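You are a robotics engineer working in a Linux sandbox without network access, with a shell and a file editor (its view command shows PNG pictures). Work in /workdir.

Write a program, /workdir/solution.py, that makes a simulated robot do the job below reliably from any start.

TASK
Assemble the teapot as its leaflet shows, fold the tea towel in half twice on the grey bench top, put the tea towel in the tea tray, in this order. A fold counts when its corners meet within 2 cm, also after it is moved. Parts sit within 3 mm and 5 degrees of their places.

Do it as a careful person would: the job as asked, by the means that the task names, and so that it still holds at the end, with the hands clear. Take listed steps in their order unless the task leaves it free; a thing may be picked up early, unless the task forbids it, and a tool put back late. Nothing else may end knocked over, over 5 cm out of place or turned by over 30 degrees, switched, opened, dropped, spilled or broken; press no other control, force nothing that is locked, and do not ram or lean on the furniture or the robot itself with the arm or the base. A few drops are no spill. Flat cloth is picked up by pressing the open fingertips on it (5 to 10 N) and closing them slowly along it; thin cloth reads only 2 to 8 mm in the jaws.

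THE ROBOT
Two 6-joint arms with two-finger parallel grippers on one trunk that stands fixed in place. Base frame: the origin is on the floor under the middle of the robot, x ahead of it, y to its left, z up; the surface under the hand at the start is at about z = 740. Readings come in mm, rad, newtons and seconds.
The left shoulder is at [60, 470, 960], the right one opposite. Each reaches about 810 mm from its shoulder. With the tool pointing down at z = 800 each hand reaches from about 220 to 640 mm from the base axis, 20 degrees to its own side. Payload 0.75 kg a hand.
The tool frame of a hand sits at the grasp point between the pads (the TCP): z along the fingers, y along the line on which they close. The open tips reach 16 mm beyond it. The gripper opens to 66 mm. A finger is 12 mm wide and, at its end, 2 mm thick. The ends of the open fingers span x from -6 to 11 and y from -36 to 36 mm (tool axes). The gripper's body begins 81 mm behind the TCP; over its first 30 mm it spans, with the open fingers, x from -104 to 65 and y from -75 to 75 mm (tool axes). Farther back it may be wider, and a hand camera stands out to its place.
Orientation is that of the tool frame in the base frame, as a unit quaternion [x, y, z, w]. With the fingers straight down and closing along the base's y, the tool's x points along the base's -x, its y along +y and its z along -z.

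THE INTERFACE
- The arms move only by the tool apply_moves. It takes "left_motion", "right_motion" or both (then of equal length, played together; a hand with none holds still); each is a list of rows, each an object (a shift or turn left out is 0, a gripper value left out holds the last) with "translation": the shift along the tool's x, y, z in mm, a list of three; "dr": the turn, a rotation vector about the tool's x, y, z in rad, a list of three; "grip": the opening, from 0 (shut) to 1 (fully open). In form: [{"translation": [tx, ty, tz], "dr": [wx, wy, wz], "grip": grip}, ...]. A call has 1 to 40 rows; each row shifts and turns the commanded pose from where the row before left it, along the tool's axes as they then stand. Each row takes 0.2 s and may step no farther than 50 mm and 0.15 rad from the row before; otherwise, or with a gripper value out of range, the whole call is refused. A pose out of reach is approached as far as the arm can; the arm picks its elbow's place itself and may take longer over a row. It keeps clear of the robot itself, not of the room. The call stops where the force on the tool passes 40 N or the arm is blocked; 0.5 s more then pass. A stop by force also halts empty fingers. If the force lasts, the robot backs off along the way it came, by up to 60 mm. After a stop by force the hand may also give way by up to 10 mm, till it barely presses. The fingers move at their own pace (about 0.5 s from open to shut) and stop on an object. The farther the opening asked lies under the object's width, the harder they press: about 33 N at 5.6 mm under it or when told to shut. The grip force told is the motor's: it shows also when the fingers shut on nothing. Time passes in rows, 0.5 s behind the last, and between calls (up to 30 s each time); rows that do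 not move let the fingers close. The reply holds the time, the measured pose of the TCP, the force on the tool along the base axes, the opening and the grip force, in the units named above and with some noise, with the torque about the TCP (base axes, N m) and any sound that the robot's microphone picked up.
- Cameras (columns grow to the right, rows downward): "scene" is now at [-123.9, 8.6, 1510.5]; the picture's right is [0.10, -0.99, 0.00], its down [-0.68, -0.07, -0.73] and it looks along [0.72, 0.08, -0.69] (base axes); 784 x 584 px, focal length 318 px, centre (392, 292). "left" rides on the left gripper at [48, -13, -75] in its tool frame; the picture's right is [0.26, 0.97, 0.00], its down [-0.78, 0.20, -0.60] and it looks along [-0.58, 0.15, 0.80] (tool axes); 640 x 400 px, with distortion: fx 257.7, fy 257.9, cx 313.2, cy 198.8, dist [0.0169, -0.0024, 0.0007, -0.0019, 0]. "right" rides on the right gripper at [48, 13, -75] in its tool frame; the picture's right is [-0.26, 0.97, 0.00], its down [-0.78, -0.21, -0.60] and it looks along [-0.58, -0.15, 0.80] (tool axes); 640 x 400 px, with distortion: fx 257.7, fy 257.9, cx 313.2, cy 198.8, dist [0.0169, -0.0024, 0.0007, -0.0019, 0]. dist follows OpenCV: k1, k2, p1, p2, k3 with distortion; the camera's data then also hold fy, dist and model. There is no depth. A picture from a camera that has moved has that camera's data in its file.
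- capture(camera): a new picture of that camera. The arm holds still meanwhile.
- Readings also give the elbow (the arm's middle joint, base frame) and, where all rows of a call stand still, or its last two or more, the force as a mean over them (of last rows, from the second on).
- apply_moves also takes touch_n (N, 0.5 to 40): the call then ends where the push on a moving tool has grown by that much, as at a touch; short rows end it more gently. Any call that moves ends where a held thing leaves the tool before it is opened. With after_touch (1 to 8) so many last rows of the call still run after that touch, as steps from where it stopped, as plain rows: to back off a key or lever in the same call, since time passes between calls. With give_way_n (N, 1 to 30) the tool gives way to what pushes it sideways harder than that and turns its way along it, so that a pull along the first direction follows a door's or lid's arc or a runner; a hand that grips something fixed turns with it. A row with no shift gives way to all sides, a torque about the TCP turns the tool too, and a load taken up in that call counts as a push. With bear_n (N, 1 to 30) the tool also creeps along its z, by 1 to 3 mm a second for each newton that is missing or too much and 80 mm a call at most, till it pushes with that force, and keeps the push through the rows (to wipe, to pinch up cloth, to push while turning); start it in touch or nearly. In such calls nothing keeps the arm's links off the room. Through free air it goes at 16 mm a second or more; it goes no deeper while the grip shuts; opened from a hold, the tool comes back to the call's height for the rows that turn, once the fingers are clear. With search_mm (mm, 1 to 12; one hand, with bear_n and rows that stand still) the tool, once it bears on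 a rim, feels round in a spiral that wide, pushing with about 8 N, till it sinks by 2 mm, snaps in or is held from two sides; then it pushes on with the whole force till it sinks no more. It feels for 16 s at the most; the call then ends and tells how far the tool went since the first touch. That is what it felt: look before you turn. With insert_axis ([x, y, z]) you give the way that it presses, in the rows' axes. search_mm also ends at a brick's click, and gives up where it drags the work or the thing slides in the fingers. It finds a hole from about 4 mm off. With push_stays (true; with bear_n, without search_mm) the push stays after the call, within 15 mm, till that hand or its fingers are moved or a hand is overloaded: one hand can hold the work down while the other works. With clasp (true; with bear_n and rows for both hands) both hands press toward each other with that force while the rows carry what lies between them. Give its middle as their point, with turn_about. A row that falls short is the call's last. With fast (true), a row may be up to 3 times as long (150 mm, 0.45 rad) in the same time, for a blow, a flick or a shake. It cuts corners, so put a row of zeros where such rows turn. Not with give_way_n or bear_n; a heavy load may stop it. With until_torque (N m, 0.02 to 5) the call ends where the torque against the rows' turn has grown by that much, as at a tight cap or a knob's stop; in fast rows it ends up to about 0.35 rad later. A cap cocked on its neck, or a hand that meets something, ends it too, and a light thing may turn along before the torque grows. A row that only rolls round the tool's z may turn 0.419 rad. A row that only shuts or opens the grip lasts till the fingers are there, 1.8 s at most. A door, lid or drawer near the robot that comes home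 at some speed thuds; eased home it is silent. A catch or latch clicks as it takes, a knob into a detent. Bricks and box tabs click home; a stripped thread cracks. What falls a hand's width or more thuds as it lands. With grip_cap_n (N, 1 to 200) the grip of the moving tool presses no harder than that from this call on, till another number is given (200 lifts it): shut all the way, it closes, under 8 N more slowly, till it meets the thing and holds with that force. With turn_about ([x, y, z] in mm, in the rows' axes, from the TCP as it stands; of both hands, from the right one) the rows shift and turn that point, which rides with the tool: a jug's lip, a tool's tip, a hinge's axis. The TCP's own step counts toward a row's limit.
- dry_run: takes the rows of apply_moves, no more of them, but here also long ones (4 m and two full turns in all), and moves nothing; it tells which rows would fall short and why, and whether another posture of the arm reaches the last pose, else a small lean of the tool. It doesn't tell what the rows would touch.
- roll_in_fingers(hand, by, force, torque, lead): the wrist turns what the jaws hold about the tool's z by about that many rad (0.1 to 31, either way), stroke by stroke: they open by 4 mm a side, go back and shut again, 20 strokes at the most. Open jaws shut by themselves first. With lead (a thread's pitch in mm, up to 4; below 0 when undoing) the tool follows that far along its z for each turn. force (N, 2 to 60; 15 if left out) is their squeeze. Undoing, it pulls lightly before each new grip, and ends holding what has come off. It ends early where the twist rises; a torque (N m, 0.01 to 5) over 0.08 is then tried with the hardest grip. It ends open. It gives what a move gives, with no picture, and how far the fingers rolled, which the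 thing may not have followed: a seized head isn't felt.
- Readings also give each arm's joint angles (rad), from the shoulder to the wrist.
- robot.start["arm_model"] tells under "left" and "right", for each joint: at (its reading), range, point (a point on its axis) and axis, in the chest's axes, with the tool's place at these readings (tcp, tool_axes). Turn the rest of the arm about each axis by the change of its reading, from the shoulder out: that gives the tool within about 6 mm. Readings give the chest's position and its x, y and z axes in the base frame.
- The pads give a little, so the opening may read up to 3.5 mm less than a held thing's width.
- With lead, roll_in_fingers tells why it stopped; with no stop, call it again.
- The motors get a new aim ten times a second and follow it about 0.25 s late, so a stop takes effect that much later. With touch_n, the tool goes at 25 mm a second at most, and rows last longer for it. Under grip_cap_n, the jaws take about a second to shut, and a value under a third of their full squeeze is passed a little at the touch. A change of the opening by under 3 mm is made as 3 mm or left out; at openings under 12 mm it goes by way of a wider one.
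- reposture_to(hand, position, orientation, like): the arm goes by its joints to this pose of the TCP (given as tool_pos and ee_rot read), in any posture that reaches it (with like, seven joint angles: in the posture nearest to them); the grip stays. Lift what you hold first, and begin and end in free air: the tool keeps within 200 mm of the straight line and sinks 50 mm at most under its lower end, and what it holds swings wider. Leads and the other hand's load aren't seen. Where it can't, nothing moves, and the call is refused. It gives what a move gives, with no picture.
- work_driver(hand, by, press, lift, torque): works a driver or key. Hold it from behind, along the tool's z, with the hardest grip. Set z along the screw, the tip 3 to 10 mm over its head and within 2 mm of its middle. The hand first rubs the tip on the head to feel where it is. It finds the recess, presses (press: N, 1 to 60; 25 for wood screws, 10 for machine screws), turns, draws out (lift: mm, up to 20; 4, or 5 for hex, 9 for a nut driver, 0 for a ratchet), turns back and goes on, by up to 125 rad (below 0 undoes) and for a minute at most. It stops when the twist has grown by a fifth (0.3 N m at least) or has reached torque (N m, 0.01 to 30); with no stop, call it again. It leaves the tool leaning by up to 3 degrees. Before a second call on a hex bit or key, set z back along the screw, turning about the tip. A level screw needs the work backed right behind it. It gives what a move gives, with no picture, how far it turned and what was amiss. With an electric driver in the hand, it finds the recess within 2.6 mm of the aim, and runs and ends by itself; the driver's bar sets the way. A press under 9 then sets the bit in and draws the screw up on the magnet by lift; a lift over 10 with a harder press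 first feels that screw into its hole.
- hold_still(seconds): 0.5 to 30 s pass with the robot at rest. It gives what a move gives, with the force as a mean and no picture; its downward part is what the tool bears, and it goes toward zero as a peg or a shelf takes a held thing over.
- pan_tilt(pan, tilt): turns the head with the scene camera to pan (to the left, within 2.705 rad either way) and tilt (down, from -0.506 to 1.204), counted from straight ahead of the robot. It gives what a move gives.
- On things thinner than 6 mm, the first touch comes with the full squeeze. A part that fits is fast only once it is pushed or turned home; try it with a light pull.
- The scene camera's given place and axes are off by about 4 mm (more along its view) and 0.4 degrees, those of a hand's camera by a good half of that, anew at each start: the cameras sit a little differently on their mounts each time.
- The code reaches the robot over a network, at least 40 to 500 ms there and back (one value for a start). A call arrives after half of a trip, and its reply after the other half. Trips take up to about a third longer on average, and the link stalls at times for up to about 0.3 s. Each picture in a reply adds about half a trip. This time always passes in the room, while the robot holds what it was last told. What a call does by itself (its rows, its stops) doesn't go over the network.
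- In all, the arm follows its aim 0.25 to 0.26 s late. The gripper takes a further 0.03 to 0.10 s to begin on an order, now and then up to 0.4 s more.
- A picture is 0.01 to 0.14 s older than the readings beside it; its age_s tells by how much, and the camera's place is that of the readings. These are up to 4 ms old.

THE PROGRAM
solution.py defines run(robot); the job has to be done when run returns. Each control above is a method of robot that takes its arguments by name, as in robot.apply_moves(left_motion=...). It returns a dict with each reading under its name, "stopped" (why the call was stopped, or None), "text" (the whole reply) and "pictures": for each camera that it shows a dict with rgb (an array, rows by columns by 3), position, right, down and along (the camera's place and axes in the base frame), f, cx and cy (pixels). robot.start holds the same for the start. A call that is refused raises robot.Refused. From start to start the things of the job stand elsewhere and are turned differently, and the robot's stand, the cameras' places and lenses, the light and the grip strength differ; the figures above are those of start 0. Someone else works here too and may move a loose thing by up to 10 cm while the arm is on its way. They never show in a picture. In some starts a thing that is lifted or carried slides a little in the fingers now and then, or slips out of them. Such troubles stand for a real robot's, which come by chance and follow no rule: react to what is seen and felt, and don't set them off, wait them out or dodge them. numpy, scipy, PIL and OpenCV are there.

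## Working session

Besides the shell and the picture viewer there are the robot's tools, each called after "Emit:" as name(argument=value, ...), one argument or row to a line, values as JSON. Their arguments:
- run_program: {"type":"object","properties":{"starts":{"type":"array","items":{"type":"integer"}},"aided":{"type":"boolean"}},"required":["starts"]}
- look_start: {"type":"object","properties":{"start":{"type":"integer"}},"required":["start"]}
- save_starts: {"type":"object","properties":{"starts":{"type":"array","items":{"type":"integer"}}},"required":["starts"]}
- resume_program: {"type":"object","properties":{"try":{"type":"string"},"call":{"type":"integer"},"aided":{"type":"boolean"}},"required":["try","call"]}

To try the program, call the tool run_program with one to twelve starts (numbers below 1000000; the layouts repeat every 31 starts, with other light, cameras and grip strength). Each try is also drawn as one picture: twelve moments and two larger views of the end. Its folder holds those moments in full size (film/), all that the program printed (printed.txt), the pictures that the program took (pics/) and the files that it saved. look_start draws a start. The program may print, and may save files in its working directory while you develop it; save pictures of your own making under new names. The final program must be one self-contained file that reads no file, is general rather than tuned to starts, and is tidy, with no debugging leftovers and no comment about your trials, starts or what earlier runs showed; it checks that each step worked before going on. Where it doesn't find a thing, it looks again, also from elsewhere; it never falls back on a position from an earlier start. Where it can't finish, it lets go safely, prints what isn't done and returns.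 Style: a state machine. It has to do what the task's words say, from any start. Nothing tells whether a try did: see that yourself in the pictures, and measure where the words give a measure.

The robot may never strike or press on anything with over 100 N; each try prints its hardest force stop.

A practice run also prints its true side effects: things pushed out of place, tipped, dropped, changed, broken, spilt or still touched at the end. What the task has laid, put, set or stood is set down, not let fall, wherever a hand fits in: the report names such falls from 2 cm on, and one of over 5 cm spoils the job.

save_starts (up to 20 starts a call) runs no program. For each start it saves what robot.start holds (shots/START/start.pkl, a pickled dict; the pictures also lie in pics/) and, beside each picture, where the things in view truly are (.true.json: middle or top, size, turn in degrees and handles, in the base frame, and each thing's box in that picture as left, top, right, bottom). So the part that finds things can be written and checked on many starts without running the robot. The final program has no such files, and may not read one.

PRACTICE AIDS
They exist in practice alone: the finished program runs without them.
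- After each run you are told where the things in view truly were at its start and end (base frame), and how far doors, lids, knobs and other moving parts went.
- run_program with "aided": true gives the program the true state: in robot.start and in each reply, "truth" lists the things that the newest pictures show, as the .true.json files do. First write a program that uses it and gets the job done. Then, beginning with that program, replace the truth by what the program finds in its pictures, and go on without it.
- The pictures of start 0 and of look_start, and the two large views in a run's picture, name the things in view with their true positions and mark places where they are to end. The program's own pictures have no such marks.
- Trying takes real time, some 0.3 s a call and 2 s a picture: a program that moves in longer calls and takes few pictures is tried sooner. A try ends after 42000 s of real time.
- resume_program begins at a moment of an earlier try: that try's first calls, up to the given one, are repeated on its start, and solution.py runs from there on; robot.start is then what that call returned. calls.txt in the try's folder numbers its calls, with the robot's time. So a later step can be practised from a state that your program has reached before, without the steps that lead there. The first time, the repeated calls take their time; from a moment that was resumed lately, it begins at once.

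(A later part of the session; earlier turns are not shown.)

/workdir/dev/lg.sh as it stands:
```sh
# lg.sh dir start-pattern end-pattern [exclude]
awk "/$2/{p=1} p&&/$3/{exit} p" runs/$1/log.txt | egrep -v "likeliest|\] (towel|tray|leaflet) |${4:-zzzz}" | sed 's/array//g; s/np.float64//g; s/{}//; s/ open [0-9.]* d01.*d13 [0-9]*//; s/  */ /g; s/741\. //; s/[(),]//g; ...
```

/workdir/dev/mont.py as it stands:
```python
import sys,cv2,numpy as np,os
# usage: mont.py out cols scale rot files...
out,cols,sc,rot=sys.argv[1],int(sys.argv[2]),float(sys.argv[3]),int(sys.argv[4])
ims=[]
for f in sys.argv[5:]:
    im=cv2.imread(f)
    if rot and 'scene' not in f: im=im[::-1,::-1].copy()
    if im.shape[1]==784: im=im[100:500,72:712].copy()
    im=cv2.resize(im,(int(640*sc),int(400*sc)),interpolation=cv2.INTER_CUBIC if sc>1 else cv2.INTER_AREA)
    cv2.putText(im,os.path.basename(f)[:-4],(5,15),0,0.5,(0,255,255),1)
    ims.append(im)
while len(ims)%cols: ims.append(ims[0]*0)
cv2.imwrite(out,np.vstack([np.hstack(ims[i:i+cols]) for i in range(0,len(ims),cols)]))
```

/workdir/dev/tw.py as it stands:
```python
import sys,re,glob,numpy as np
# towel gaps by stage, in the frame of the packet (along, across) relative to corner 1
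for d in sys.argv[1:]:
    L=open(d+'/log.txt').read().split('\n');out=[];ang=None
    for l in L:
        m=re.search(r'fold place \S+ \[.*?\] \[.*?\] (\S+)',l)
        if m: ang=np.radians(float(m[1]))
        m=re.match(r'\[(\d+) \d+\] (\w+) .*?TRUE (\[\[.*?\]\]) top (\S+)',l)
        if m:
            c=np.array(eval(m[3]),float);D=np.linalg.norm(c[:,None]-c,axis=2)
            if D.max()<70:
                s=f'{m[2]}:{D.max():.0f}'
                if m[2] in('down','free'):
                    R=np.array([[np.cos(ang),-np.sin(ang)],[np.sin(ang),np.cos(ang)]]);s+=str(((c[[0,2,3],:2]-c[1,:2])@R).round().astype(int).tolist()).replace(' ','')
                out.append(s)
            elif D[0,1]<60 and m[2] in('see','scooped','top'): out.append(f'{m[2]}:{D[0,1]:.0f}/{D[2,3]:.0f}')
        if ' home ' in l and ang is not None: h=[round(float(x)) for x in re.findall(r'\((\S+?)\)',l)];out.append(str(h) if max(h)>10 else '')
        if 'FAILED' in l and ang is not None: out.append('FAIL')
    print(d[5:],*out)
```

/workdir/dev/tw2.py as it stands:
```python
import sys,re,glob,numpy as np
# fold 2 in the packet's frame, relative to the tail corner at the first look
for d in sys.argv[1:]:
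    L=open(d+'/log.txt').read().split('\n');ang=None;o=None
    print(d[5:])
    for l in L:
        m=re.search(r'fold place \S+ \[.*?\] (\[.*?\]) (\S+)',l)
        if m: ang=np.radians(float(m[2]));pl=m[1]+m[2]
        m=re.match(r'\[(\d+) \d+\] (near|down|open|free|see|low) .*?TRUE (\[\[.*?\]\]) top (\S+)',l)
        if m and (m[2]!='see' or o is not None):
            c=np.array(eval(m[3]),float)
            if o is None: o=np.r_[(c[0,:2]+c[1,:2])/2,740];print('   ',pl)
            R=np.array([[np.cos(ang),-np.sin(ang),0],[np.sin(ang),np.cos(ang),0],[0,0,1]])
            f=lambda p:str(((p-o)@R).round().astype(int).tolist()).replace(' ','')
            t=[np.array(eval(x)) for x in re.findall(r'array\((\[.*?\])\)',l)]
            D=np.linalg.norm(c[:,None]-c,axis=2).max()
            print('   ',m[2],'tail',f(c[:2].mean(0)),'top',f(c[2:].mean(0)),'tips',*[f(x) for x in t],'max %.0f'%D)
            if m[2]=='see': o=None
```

Emit:
run_program(
  starts=[43,46,47,48,49,50,51,52,53,54,59,60],
  aided=true,
)

```text
start 43: the program ran to its end; ended at 914 s after 426 calls; force stops 0; side effects: none; picture: runs/057_start43/film.png
truly, at the start (base frame, mm): teapot warmer base middle [492.0, 349.0, 746.0], turned -116.0 degrees; candle dish middle [615.0, 22.0, 746.0], turned -83.0 degrees; tealight middle [616.0, -94.0, 748.0], turned 94.0 degrees; warmer ring middle [566.0, 573.0, 762.0], turned -157.0 degrees; enamel teapot middle [322.0, 425.0, 786.0], turned -91.0 degrees; tea strainer middle [452.0, 526.0, 773.0], turned -83.0 degrees; teapot lid middle [664.0, -460.0, 756.0], turned 72.0 degrees; tea towel middle [435.0, 51.0, 741.0], its own corners [[286.0, -154.0, 742.0], [568.0, -156.0, 741.0], [577.0, 247.0, 741.0], [295.0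, 249.0, 744.0]], 100% lying open; grey bench top top [600.0, 50.0, 740.0], turned -90.0 degrees; tray top [375.0, -272.0, 746.0], turned -87.0 degrees; teapot leaflet middle [772.0, 332.0, 873.0], turned -97.0 degrees
truly, at the end (base frame, mm): teapot warmer base middle [492.0, 349.0, 746.0], turned -116.0 degrees; warmer ring middle [493.0, 350.0, 768.0], turned 176.0 degrees; enamel teapot middle [492.0, 350.0, 831.0], turned -179.0 degrees; tea strainer middle [492.0, 350.0, 855.0], turned -106.0 degrees; teapot lid middle [491.0, 351.0, 897.0], turned 172.0 degrees; tea towel middle [383.0, -277.0, 749.0], its own corners [[282.0, -203.0, 749.0], [286.0, -204.0, 747.0], [302.0, -213.0, 757.0], [290.0, -209.0, 751.0]], 27% lying open; grey bench top top [600.0, 50.0, 740.0], turned -90.0 degrees; tray top [375.0, -272.0, 746.0], turned -87.0 degrees
pick_part: the lid is not where it was
All done.

start 46: the program ran to its end; ended at 759 s after 391 calls; force stops 0; side effects: none; picture: runs/057_start46/film.png
truly, at the start (base frame, mm): teapot warmer base middle [439.0, 345.0, 746.0], turned -5.0 degrees; candle dish middle [554.0, -118.0, 746.0], turned 101.0 degrees; tealight middle [561.0, -231.0, 748.0], turned 138.0 degrees; warmer ring middle [544.0, 502.0, 762.0], turned -105.0 degrees; enamel teapot middle [257.0, 368.0, 786.0], turned -88.0 degrees; tea strainer middle [397.0, 517.0, 773.0], turned -123.0 degrees; teapot lid middle [634.0, -397.0, 756.0], turned -74.0 degrees; tea towel middle [385.0, 51.0, 741.0], its own corners [[236.0, -154.0, 742.0], [518.0, -156.0, 741.0], [527.0, 247.0, 741.0], [245.0, 249.0, 744.0]], 100% lying open; grey bench top top [550.0, 50.0, 740.0], turned -90.0 degrees; tray top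 [341.0, -276.0, 746.0], turned -84.0 degrees; tea tray middle [341.0, -276.0, 749.0], turned -84.0 degrees; teapot leaflet middle [747.0, 328.0, 873.0], turned -87.0 degrees
truly, at the end (base frame, mm): teapot warmer base middle [439.0, 345.0, 746.0], turned -5.0 degrees; warmer ring middle [439.0, 345.0, 768.0], turned -125.0 degrees; enamel teapot middle [440.0, 345.0, 831.0], turned 179.0 degrees; tea strainer middle [440.0, 345.0, 855.0], turned -150.0 degrees; teapot lid middle [440.0, 346.0, 897.0], turned 21.0 degrees; tea towel middle [526.0, -86.0, 745.0], its own corners [[639.0, -254.0, 742.0], [635.0, -245.0, 741.0], [372.0, -29.0, 741.0], [356.0, -67.0, 741.0]], 48% lying open; grey bench top top [550.0, 50.0, 740.0], turned -90.0 degrees; tray top [341.0, -276.0, 746.0], turned -84.0 degrees
pick_part: the tealight is not where it was
look_at_towel: the tea towel does not lie smooth
look_at_towel: the tea towel does not lie smooth
look_at_towel: the tea towel does not lie smooth
look_at_towel: the tea towel does not lie smooth
look_at_towel: the tea towel does not lie smooth
look_at_towel: the tea towel does not lie smooth
Not done: fold it again; put it in the tea tray

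start 47: the program ran to its end; ended at 1067 s after 489 calls; force stops 0; side effects: none; picture: runs/057_start47/film.png
truly, at the start (base frame, mm): teapot warmer base middle [522.0, 301.0, 746.0], turned -57.0 degrees; candle dish middle [621.0, -113.0, 746.0], turned -37.0 degrees; tealight middle [668.0, -352.0, 748.0], turned 43.0 degrees; warmer ring middle [605.0, 514.0, 762.0], turned -173.0 degrees; enamel teapot middle [309.0, 396.0, 786.0], turned -87.0 degrees; tea strainer middle [479.0, 461.0, 773.0], turned 159.0 degrees; teapot lid middle [595.0, -461.0, 756.0], turned 149.0 degrees; tea towel middle [391.0, -21.0, 741.0], its own corners [[244.0, -226.0, 741.0], [525.0, -227.0, 741.0], [531.0, 175.0, 741.0], [250.0, 176.0, 743.0]], 100% lying open; grey bench top top [550.0, 0.0, 740.0], turned -90.0 degrees; tray top [334.0, -352.0, 746.0], turned -98.0 degrees; tea tray middle [334.0, -352.0, 749.0], turned -98.0 degrees
truly, at the end (base frame, mm): teapot warmer base middle [522.0, 301.0, 746.0], turned -57.0 degrees; warmer ring middle [523.0, 302.0, 768.0], turned 153.0 degrees; enamel teapot middle [524.0, 303.0, 831.0], turned -180.0 degrees; tea strainer middle [524.0, 303.0, 855.0], turned 141.0 degrees; teapot lid middle [525.0, 304.0, 897.0], turned -111.0 degrees; tea towel middle [348.0, -346.0, 750.0], its own corners [[288.0, -249.0, 764.0], [294.0, -251.0, 760.0], [291.0, -251.0, 766.0], [290.0, -247.0, 767.0]], 27% lying open; grey bench top top [550.0, 0.0, 740.0], turned -90.0 degrees; tray top [334.0, -352.0, 746.0], turned -98.0 degrees
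pick_part: the warmer ring is not where it was
look_at_towel: the tea towel does not lie smooth
look_at_towel: the tea towel does not lie smooth
look_at_towel: the tea towel does not lie smooth
look_at_towel: the tea towel does not lie smooth
look_at_towel: the tea towel does not lie smooth
look_at_towel: the tea towel does not lie smooth
Not done: put it in the tea tray

start 48: the program ran to its end; ended at 1063 s after 550 calls; force stops 0; side effects: none; picture: runs/057_start48/film.png
truly, at the start (base frame, mm): teapot warmer base middle [611.0, 353.0, 746.0], turned 84.0 degrees; candle dish middle [737.0, -279.0, 746.0], turned -118.0 degrees; tealight middle [647.0, -98.0, 748.0], turned -150.0 degrees; warmer ring middle [574.0, 534.0, 762.0], turned -158.0 degrees; enamel teapot middle [326.0, 433.0, 786.0], turned -85.0 degrees; tea strainer middle [461.0, 518.0, 773.0], turned -95.0 degrees; teapot lid middle [647.0, -495.0, 756.0], turned -93.0 degrees; tea towel middle [435.0, 51.0, 741.0], its own corners [[286.0, -154.0, 742.0], [568.0, -156.0, 741.0], [577.0, 247.0, 741.0], [295.0, 249.0, 744.0]], 100% lying open; grey bench top top [600.0, 50.0, 740.0], turned -90.0 degrees; tray top [390.0, -284.0, 746.0], turned -84.0 degrees
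truly, at the end (base frame, mm): teapot warmer base middle [611.0, 353.0, 746.0], turned 84.0 degrees; warmer ring middle [611.0, 353.0, 768.0], turned -180.0 degrees; enamel teapot middle [612.0, 353.0, 831.0], turned -167.0 degrees; tea strainer middle [612.0, 353.0, 855.0], turned -110.0 degrees; teapot lid middle [613.0, 353.0, 897.0], turned 10.0 degrees; tea towel middle [391.0, -287.0, 751.0], its own corners [[287.0, -223.0, 749.0], [292.0, -222.0, 747.0], [304.0, -230.0, 755.0], [287.0, -224.0, 750.0]], 27% lying open; grey bench top top [600.0, 50.0, 740.0], turned -90.0 degrees; tray top [390.0, -284.0, 746.0], turned -84.0 degrees
pick_part: the candle dish is not in the fingers
seat_part: the strainer does not go into its seat
seat_part: stopped in row 6 (left hand): the held thing left the tool; the commanded pose is now the measured one
All done.

start 49: the program ran to its end; ended at 1002 s after 465 calls; force stops 0; side effects: none; picture: runs/057_start49/film.png
truly, at the start (base frame, mm): teapot warmer base middle [506.0, 309.0, 746.0], turned 39.0 degrees; candle dish middle [389.0, -526.0, 746.0], turned 17.0 degrees; tealight middle [650.0, -307.0, 748.0], turned 134.0 degrees; warmer ring middle [496.0, 531.0, 762.0], turned -19.0 degrees; enamel teapot middle [316.0, 357.0, 786.0], turned -101.0 degrees; tea strainer middle [355.0, 525.0, 773.0], turned 101.0 degrees; teapot lid middle [723.0, -214.0, 756.0], turned 25.0 degrees; tea towel middle [351.0, 12.0, 741.0], its own corners [[204.0, -194.0, 741.0], [486.0, -194.0, 741.0], [491.0, 208.0, 741.0], [210.0, 209.0, 744.0]], 100% lying open; grey bench top top [550.0, 0.0, 740.0], turned -90.0 degrees; tray top [369.0, -339.0, 746.0], turned -94.0 degrees; tea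 tray middle [369.0, -339.0, 749.0], turned -94.0 degrees
truly, at the end (base frame, mm): teapot warmer base middle [505.0, 309.0, 746.0], turned 39.0 degrees; warmer ring middle [506.0, 310.0, 768.0], turned -47.0 degrees; enamel teapot middle [506.0, 311.0, 831.0], turned -179.0 degrees; tea strainer middle [506.0, 311.0, 855.0], turned 70.0 degrees; teapot lid middle [506.0, 311.0, 897.0], turned 157.0 degrees; tea towel middle [367.0, -348.0, 750.0], its own corners [[277.0, -269.0, 749.0], [281.0, -270.0, 747.0], [293.0, -273.0, 753.0], [272.0, -271.0, 749.0]], 27% lying open; grey bench top top [550.0, 0.0, 740.0], turned -90.0 degrees; tray top [369.0, -339.0, 746.0], turned -94.0 degrees
All done.

start 50: the program ran to its end; ended at 547 s after 291 calls; force stops 0; side effects: none; picture: runs/057_start50/film.png
truly, at the start (base frame, mm): teapot warmer base middle [499.0, 242.0, 746.0], turned -80.0 degrees; candle dish middle [614.0, -101.0, 746.0], turned -106.0 degrees; tealight middle [628.0, -295.0, 748.0], turned -111.0 degrees; warmer ring middle [637.0, 284.0, 762.0], turned 87.0 degrees; enamel teapot middle [319.0, 336.0, 786.0], turned -93.0 degrees; tea strainer middle [518.0, 369.0, 773.0], turned 123.0 degrees; teapot lid middle [753.0, -448.0, 756.0], turned 83.0 degrees; tea towel middle [435.0, -49.0, 741.0], its own corners [[286.0, -254.0, 742.0], [568.0, -256.0, 741.0], [577.0, 147.0, 741.0], [295.0, 149.0, 744.0]], 100% lying open; grey bench top top [600.0, -50.0, 740.0], turned -90.0 degrees; tray top [410.0, -398.0, 746.0], turned -109.0 degrees; tea tray middle [410.0, -398.0, 749.0], turned -109.0 degrees
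truly, at the end (base frame, mm): teapot warmer base middle [499.0, 242.0, 746.0], turned -80.0 degrees; warmer ring middle [498.0, 243.0, 768.0], turned 36.0 degrees; enamel teapot middle [498.0, 244.0, 831.0], turned 179.0 degrees; tea strainer middle [456.0, 345.0, 767.0], turned 102.0 degrees; teapot lid middle [753.0, -448.0, 756.0], turned 83.0 degrees; tea towel middle [436.0, -50.0, 741.0], its own corners [[285.0, -250.0, 742.0], [564.0, -259.0, 741.0], [581.0, 143.0, 741.0], [300.0, 148.0, 744.0]], 100% lying open; grey bench top top [600.0, -50.0, 740.0], turned -90.0 degrees; tray top [410.0, -398.0, 746.0], turned -109.0 degrees; tea tray middle [410.0, -398.0, 749.0], turned -109.0 degrees
pick_part: the teapot is not where it was
pick_part: stopped in row 6 (left hand): the held thing left the tool; the commanded pose is now the measured one
seat_part: stopped in row 5 (left hand): the held thing left the tool; the commanded pose is now the measured one
look_for_parts: the strainer is not to be seen
look_for_parts: the strainer is not to be seen
look_for_parts: the strainer is not to be seen
look_for_parts: the strainer is not to be seen
Not done: assemble the teapot; fold the tea towel; fold it again; put it in the tea tray

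start 51: the program ran to its end; ended at 996 s after 507 calls; force stops 0; side effects: none; picture: runs/057_start51/film.png
truly, at the start (base frame, mm): teapot warmer base middle [485.0, 288.0, 746.0], turned -86.0 degrees; candle dish middle [571.0, -536.0, 746.0], turned 150.0 degrees; tealight middle [604.0, -372.0, 748.0], turned 16.0 degrees; warmer ring middle [521.0, 502.0, 762.0], turned 143.0 degrees; enamel teapot middle [333.0, 326.0, 786.0], turned -85.0 degrees; tea strainer middle [612.0, 244.0, 773.0], turned 35.0 degrees; teapot lid middle [664.0, -139.0, 756.0], turned 142.0 degrees; tea towel middle [402.0, 4.0, 741.0], its own corners [[284.0, -219.0, 742.0], [563.0, -182.0, 741.0], [514.0, 218.0, 741.0], [236.0, 180.0, 743.0]], 100% lying open; grey bench top top [600.0, 0.0, 740.0], turned -90.0 degrees; tray top [380.0, -347.0, 746.0], turned -90.0 degrees; tea tray middle [380.0, -347.0, 749.0], turned -90.0 degrees
truly, at the end (base frame, mm): teapot warmer base middle [485.0, 288.0, 746.0], turned -86.0 degrees; warmer ring middle [484.0, 289.0, 768.0], turned 117.0 degrees; enamel teapot middle [483.0, 290.0, 831.0], turned -180.0 degrees; tea strainer middle [483.0, 290.0, 855.0], turned 34.0 degrees; teapot lid middle [482.0, 290.0, 897.0], turned -159.0 degrees; tea towel middle [378.0, -357.0, 750.0], its own corners [[284.0, -301.0, 749.0], [288.0, -301.0, 747.0], [286.0, -281.0, 751.0], [279.0, -275.0, 747.0]], 29% lying open; grey bench top top [600.0, 0.0, 740.0], turned -90.0 degrees; tray top [380.0, -347.0, 746.0], turned -90.0 degrees
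hand_over: stopped in row 6 (right hand): the held thing left the tool; the commanded pose is now the measured one
All done.

start 52: the program ran to its end; ended at 965 s after 449 calls; force stops 0; side effects: none; picture: runs/057_start52/film.png
truly, at the start (base frame, mm): teapot warmer base middle [476.0, 445.0, 746.0], turned -99.0 degrees; candle dish middle [668.0, -205.0, 746.0], turned 22.0 degrees; tealight middle [607.0, 69.0, 748.0], turned 16.0 degrees; warmer ring middle [620.0, 483.0, 762.0], turned -83.0 degrees; enamel teapot middle [326.0, 463.0, 786.0], turned -91.0 degrees; tea strainer middle [552.0, 617.0, 773.0], turned -90.0 degrees; teapot lid middle [630.0, -96.0, 756.0], turned 90.0 degrees; tea towel middle [398.0, 168.0, 741.0], its own corners [[251.0, -37.0, 741.0], [532.0, -38.0, 741.0], [538.0, 364.0, 741.0], [257.0, 365.0, 744.0]], 100% lying open; grey bench top top [600.0, 150.0, 740.0], turned -90.0 degrees; tray top [391.0, -238.0, 746.0], turned -76.0 degrees; tea tray middle [391.0, -238.0, 749.0], turned -76.0 degrees
truly, at the end (base frame, mm): teapot warmer base middle [476.0, 445.0, 746.0], turned -99.0 degrees; warmer ring middle [476.0, 446.0, 768.0], turned -83.0 degrees; enamel teapot middle [475.0, 445.0, 831.0], turned 180.0 degrees; tea strainer middle [475.0, 445.0, 855.0], turned -110.0 degrees; teapot lid middle [476.0, 446.0, 897.0], turned 175.0 degrees; tea towel middle [397.0, -239.0, 750.0], its own corners [[292.0, -196.0, 748.0], [295.0, -194.0, 747.0], [290.0, -197.0, 753.0], [279.0, -196.0, 747.0]], 28% lying open; grey bench top top [600.0, 150.0, 740.0], turned -90.0 degrees; tray top [391.0, -238.0, 746.0], turned -76.0 degrees
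All done.

start 53: the program ran to its end; ended at 991 s after 464 calls; force stops 0; side effects: none; picture: runs/057_start53/film.png
truly, at the start (base frame, mm): teapot warmer base middle [526.0, 269.0, 746.0], turned -86.0 degrees; candle dish middle [667.0, -383.0, 746.0], turned -68.0 degrees; tealight middle [656.0, -231.0, 748.0], turned -42.0 degrees; warmer ring middle [554.0, 408.0, 762.0], turned -84.0 degrees; enamel teapot middle [317.0, 357.0, 786.0], turned -99.0 degrees; tea strainer middle [546.0, 564.0, 773.0], turned 48.0 degrees; teapot lid middle [736.0, -273.0, 756.0], turned -8.0 degrees; tea towel middle [363.0, -2.0, 741.0], its own corners [[222.0, -211.0, 741.0], [503.0, -204.0, 741.0], [498.0, 199.0, 741.0], [217.0, 191.0, 744.0]], 100% lying open; grey bench top top [550.0, 0.0, 740.0], turned -90.0 degrees; tray top [403.0, -397.0, 746.0], turned -78.0 degrees; tea tray middle [403.0, -397.0, 749.0], turned -78.0 degrees
truly, at the end (base frame, mm): teapot warmer base middle [526.0, 269.0, 746.0], turned -86.0 degrees; warmer ring middle [525.0, 270.0, 768.0], turned -102.0 degrees; enamel teapot middle [526.0, 270.0, 831.0], turned -180.0 degrees; tea strainer middle [526.0, 270.0, 855.0], turned 14.0 degrees; teapot lid middle [527.0, 271.0, 897.0], turned 60.0 degrees; tea towel middle [411.0, -399.0, 750.0], its own corners [[304.0, -349.0, 748.0], [309.0, -352.0, 747.0], [310.0, -342.0, 751.0], [309.0, -340.0, 749.0]], 27% lying open; grey bench top top [550.0, 0.0, 740.0], turned -90.0 degrees; tray top [403.0, -397.0, 746.0], turned -78.0 degrees; tea tray middle [403.0, -397.0, 749.0], turned -78.0 degrees
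All done.

start 54: the program ran to its end; ended at 1023 s after 473 calls; force stops 0; side effects: none; picture: runs/057_start54/film.png
truly, at the start (base frame, mm): teapot warmer base middle [424.0, 310.0, 746.0], turned -90.0 degrees; candle dish middle [582.0, -335.0, 746.0], turned 115.0 degrees; tealight middle [579.0, -70.0, 748.0], turned 147.0 degrees; warmer ring middle [584.0, 316.0, 762.0], turned -6.0 degrees; enamel teapot middle [259.0, 318.0, 786.0], turned -95.0 degrees; tea strainer middle [342.0, 544.0, 773.0], turned 53.0 degrees; teapot lid middle [635.0, -236.0, 756.0], turned -71.0 degrees; tea towel middle [356.0, 18.0, 741.0], its own corners [[211.0, -189.0, 741.0], [492.0, -186.0, 741.0], [494.0, 216.0, 741.0], [213.0, 213.0, 743.0]], 100% lying open; grey bench top top [550.0, 0.0, 740.0], turned -90.0 degrees; tray top [362.0, -394.0, 746.0], turned -91.0 degrees; tea tray middle [362.0, -394.0, 749.0], turned -91.0 degrees
truly, at the end (base frame, mm): teapot warmer base middle [424.0, 310.0, 746.0], turned -90.0 degrees; warmer ring middle [423.0, 310.0, 768.0], turned -12.0 degrees; enamel teapot middle [424.0, 310.0, 831.0], turned -179.0 degrees; tea strainer middle [424.0, 310.0, 855.0], turned 12.0 degrees; teapot lid middle [424.0, 310.0, 897.0], turned 7.0 degrees; tea towel middle [359.0, -404.0, 750.0], its own corners [[259.0, -335.0, 748.0], [263.0, -334.0, 747.0], [270.0, -342.0, 752.0], [264.0, -338.0, 750.0]], 28% lying open; grey bench top top [550.0, 0.0, 740.0], turned -90.0 degrees; tray top [362.0, -394.0, 746.0], turned -91.0 degrees; tea tray middle [362.0, -394.0, 749.0], turned -91.0 degrees
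All done.

start 59: the program ran to its end; ended at 961 s after 492 calls; force stops 0; side effects: none; picture: runs/057_start59/film.png
truly, at the start (base frame, mm): teapot warmer base middle [443.0, 390.0, 746.0], turned -92.0 degrees; candle dish middle [600.0, -28.0, 746.0], turned -110.0 degrees; tealight middle [597.0, -396.0, 748.0], turned -1.0 degrees; warmer ring middle [582.0, 421.0, 762.0], turned -88.0 degrees; enamel teapot middle [293.0, 477.0, 786.0], turned -86.0 degrees; tea strainer middle [531.0, 545.0, 773.0], turned 100.0 degrees; teapot lid middle [699.0, -269.0, 756.0], turned 53.0 degrees; tea towel middle [399.0, 96.0, 741.0], its own corners [[251.0, -108.0, 741.0], [532.0, -111.0, 741.0], [541.0, 291.0, 741.0], [260.0, 294.0, 744.0]], 100% lying open; grey bench top top [550.0, 100.0, 740.0], turned -90.0 degrees; tray top [334.0, -227.0, 746.0], turned -81.0 degrees; tea tray middle [334.0, -227.0, 749.0], turned -81.0 degrees
truly, at the end (base frame, mm): teapot warmer base middle [443.0, 390.0, 746.0], turned -92.0 degrees; warmer ring middle [444.0, 391.0, 768.0], turned -91.0 degrees; enamel teapot middle [443.0, 391.0, 831.0], turned -180.0 degrees; tea strainer middle [443.0, 392.0, 855.0], turned 79.0 degrees; teapot lid middle [444.0, 391.0, 897.0], turned 148.0 degrees; tea towel middle [337.0, -228.0, 751.0], its own corners [[239.0, -158.0, 750.0], [243.0, -155.0, 747.0], [253.0, -170.0, 754.0], [234.0, -169.0, 749.0]], 27% lying open; grey bench top top [550.0, 100.0, 740.0], turned -90.0 degrees; tray top [334.0, -227.0, 746.0], turned -81.0 degrees
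look_at_towel: the tea towel does not lie smooth
look_at_towel: the tea towel does not lie smooth
All done.

start 60: the program ran to its end; ended at 963 s after 482 calls; force stops 0; side effects: none; picture: runs/057_start60/film.png
truly, at the start (base frame, mm): teapot warmer base middle [494.0, 287.0, 746.0], turned -112.0 degrees; candle dish middle [578.0, -11.0, 746.0], turned -165.0 degrees; tealight middle [564.0, -514.0, 748.0], turned -125.0 degrees; warmer ring middle [549.0, 498.0, 762.0], turned 95.0 degrees; enamel teapot middle [268.0, 342.0, 786.0], turned 77.0 degrees; tea strainer middle [413.0, 457.0, 773.0], turned 2.0 degrees; teapot lid middle [755.0, -283.0, 756.0], turned 162.0 degrees; tea towel middle [371.0, -23.0, 741.0], its own corners [[225.0, -229.0, 741.0], [506.0, -228.0, 741.0], [511.0, 173.0, 741.0], [230.0, 173.0, 744.0]], 100% lying open; grey bench top top [550.0, 0.0, 740.0], turned -90.0 degrees; tray top [349.0, -365.0, 746.0], turned -96.0 degrees; tea tray middle [349.0, -365.0, 749.0], turned -96.0 degrees
truly, at the end (base frame, mm): teapot warmer base middle [494.0, 287.0, 746.0], turned -112.0 degrees; warmer ring middle [492.0, 288.0, 768.0], turned 69.0 degrees; enamel teapot middle [492.0, 289.0, 831.0], turned -1.0 degrees; tea strainer middle [493.0, 288.0, 855.0], turned -18.0 degrees; teapot lid middle [494.0, 289.0, 897.0], turned -108.0 degrees; tea towel middle [350.0, -361.0, 750.0], its own corners [[260.0, -280.0, 749.0], [265.0, -280.0, 747.0], [268.0, -290.0, 752.0], [258.0, -286.0, 750.0]], 27% lying open; grey bench top top [550.0, 0.0, 740.0], turned -90.0 degrees; tray top [349.0, -365.0, 746.0], turned -96.0 degrees; tea tray middle [349.0, -365.0, 749.0], turned -96.0 degrees
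hand_over: stopped in row 6 (right hand): the held thing left the tool; the commanded pose is now the measured one
All done.
```

```bash
cd /workdir; python dev/tw.py runs/057* | sed 's/down:[^ ]* //; s/pinched:[^ ]* //; s/scooped:[^ ]* //'
```

```text
057_start43 see:7/12 see:8/10 top:8/9 open:14 free:14[[5,-5],[-7,-6],[-2,-7]] see:14 see:14 shut:17 towing:27 towed:24 see:24 [18, 31, 35, 15]
057_start46 see:9/41 see:10/41 FAIL see:10/41 FAIL see:10/41 FAIL see:10/41 FAIL see:10/41 FAIL see:10/41 FAIL
057_start47 see:8/12 see:8/12 top:7/14 open:12 free:12[[7,-3],[4,-9],[3,-11]] see:12 see:11 shut:9 towing:10 towed:9 see:9 FAIL see:9 FAIL see:9 FAIL see:9 FAIL see:9 FAIL see:9 FAIL
057_start48 see:9/11 see:9/12 top:9/15 open:19 free:19[[8,-4],[7,-13],[9,-17]] see:19 see:17 shut:15 towing:19 towed:21 see:19 [26, 33, 33, 22]
057_start49 see:8/12 see:8/14 see:8/14 top:8/7 see:7/71 see:7/71 towing:25 towed:25 see:21 [29, 40, 25, 15]
057_start50
057_start51 see:8/15 see:8/15 scooped:8/11 top:8/11 open:32 free:34[[6,-3],[10,-27],[10,-32]] see:34 see:35 shut:34 towing:28 towed:28 see:28 [35, 33, 24, 20]
057_start52 see:9/11 see:9/11 top:9/10 open:43 free:21[[6,-5],[13,-12],[15,-14]] see:21 see:21 shut:21 towing:14 towed:15 see:16 [47, 21, 3, 12] see:16 [28, 34, 32, 23]
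057_start53 see:10/12 see:9/12 top:9/6 open:17 free:17[[6,-7],[-4,-15],[-3,-17]] see:17 see:17 shut:14 towing:14 towed:12 see:12 [21, 31, 33, 14]
057_start54 see:8/11 see:8/12 top:9/9 open:12 free:12[[6,-4],[1,-10],[2,-12]] see:12 see:12 shut:9 towing:16 towed:15 see:14 [32, 36, 20, 19]
057_start59 see:9/12 see:15/12 FAIL see:15/12 FAIL see:15/12 see:15/12 top:14/9 open:34 free:20[[14,-1],[11,-7],[19,-6]] see:20 see:19 shut:19 towing:20 towed:20 see:20 [15, 23, 35, 15]
057_start60 see:8/11 see:7/11 top:8/9 open:31 free:12[[7,-3],[8,-4],[10,-5]] see:12 see:12 shut:12 towing:15 towed:14 see:13 [7, 17, 36, 10] see:13 [28, 29, 36, 30]
```

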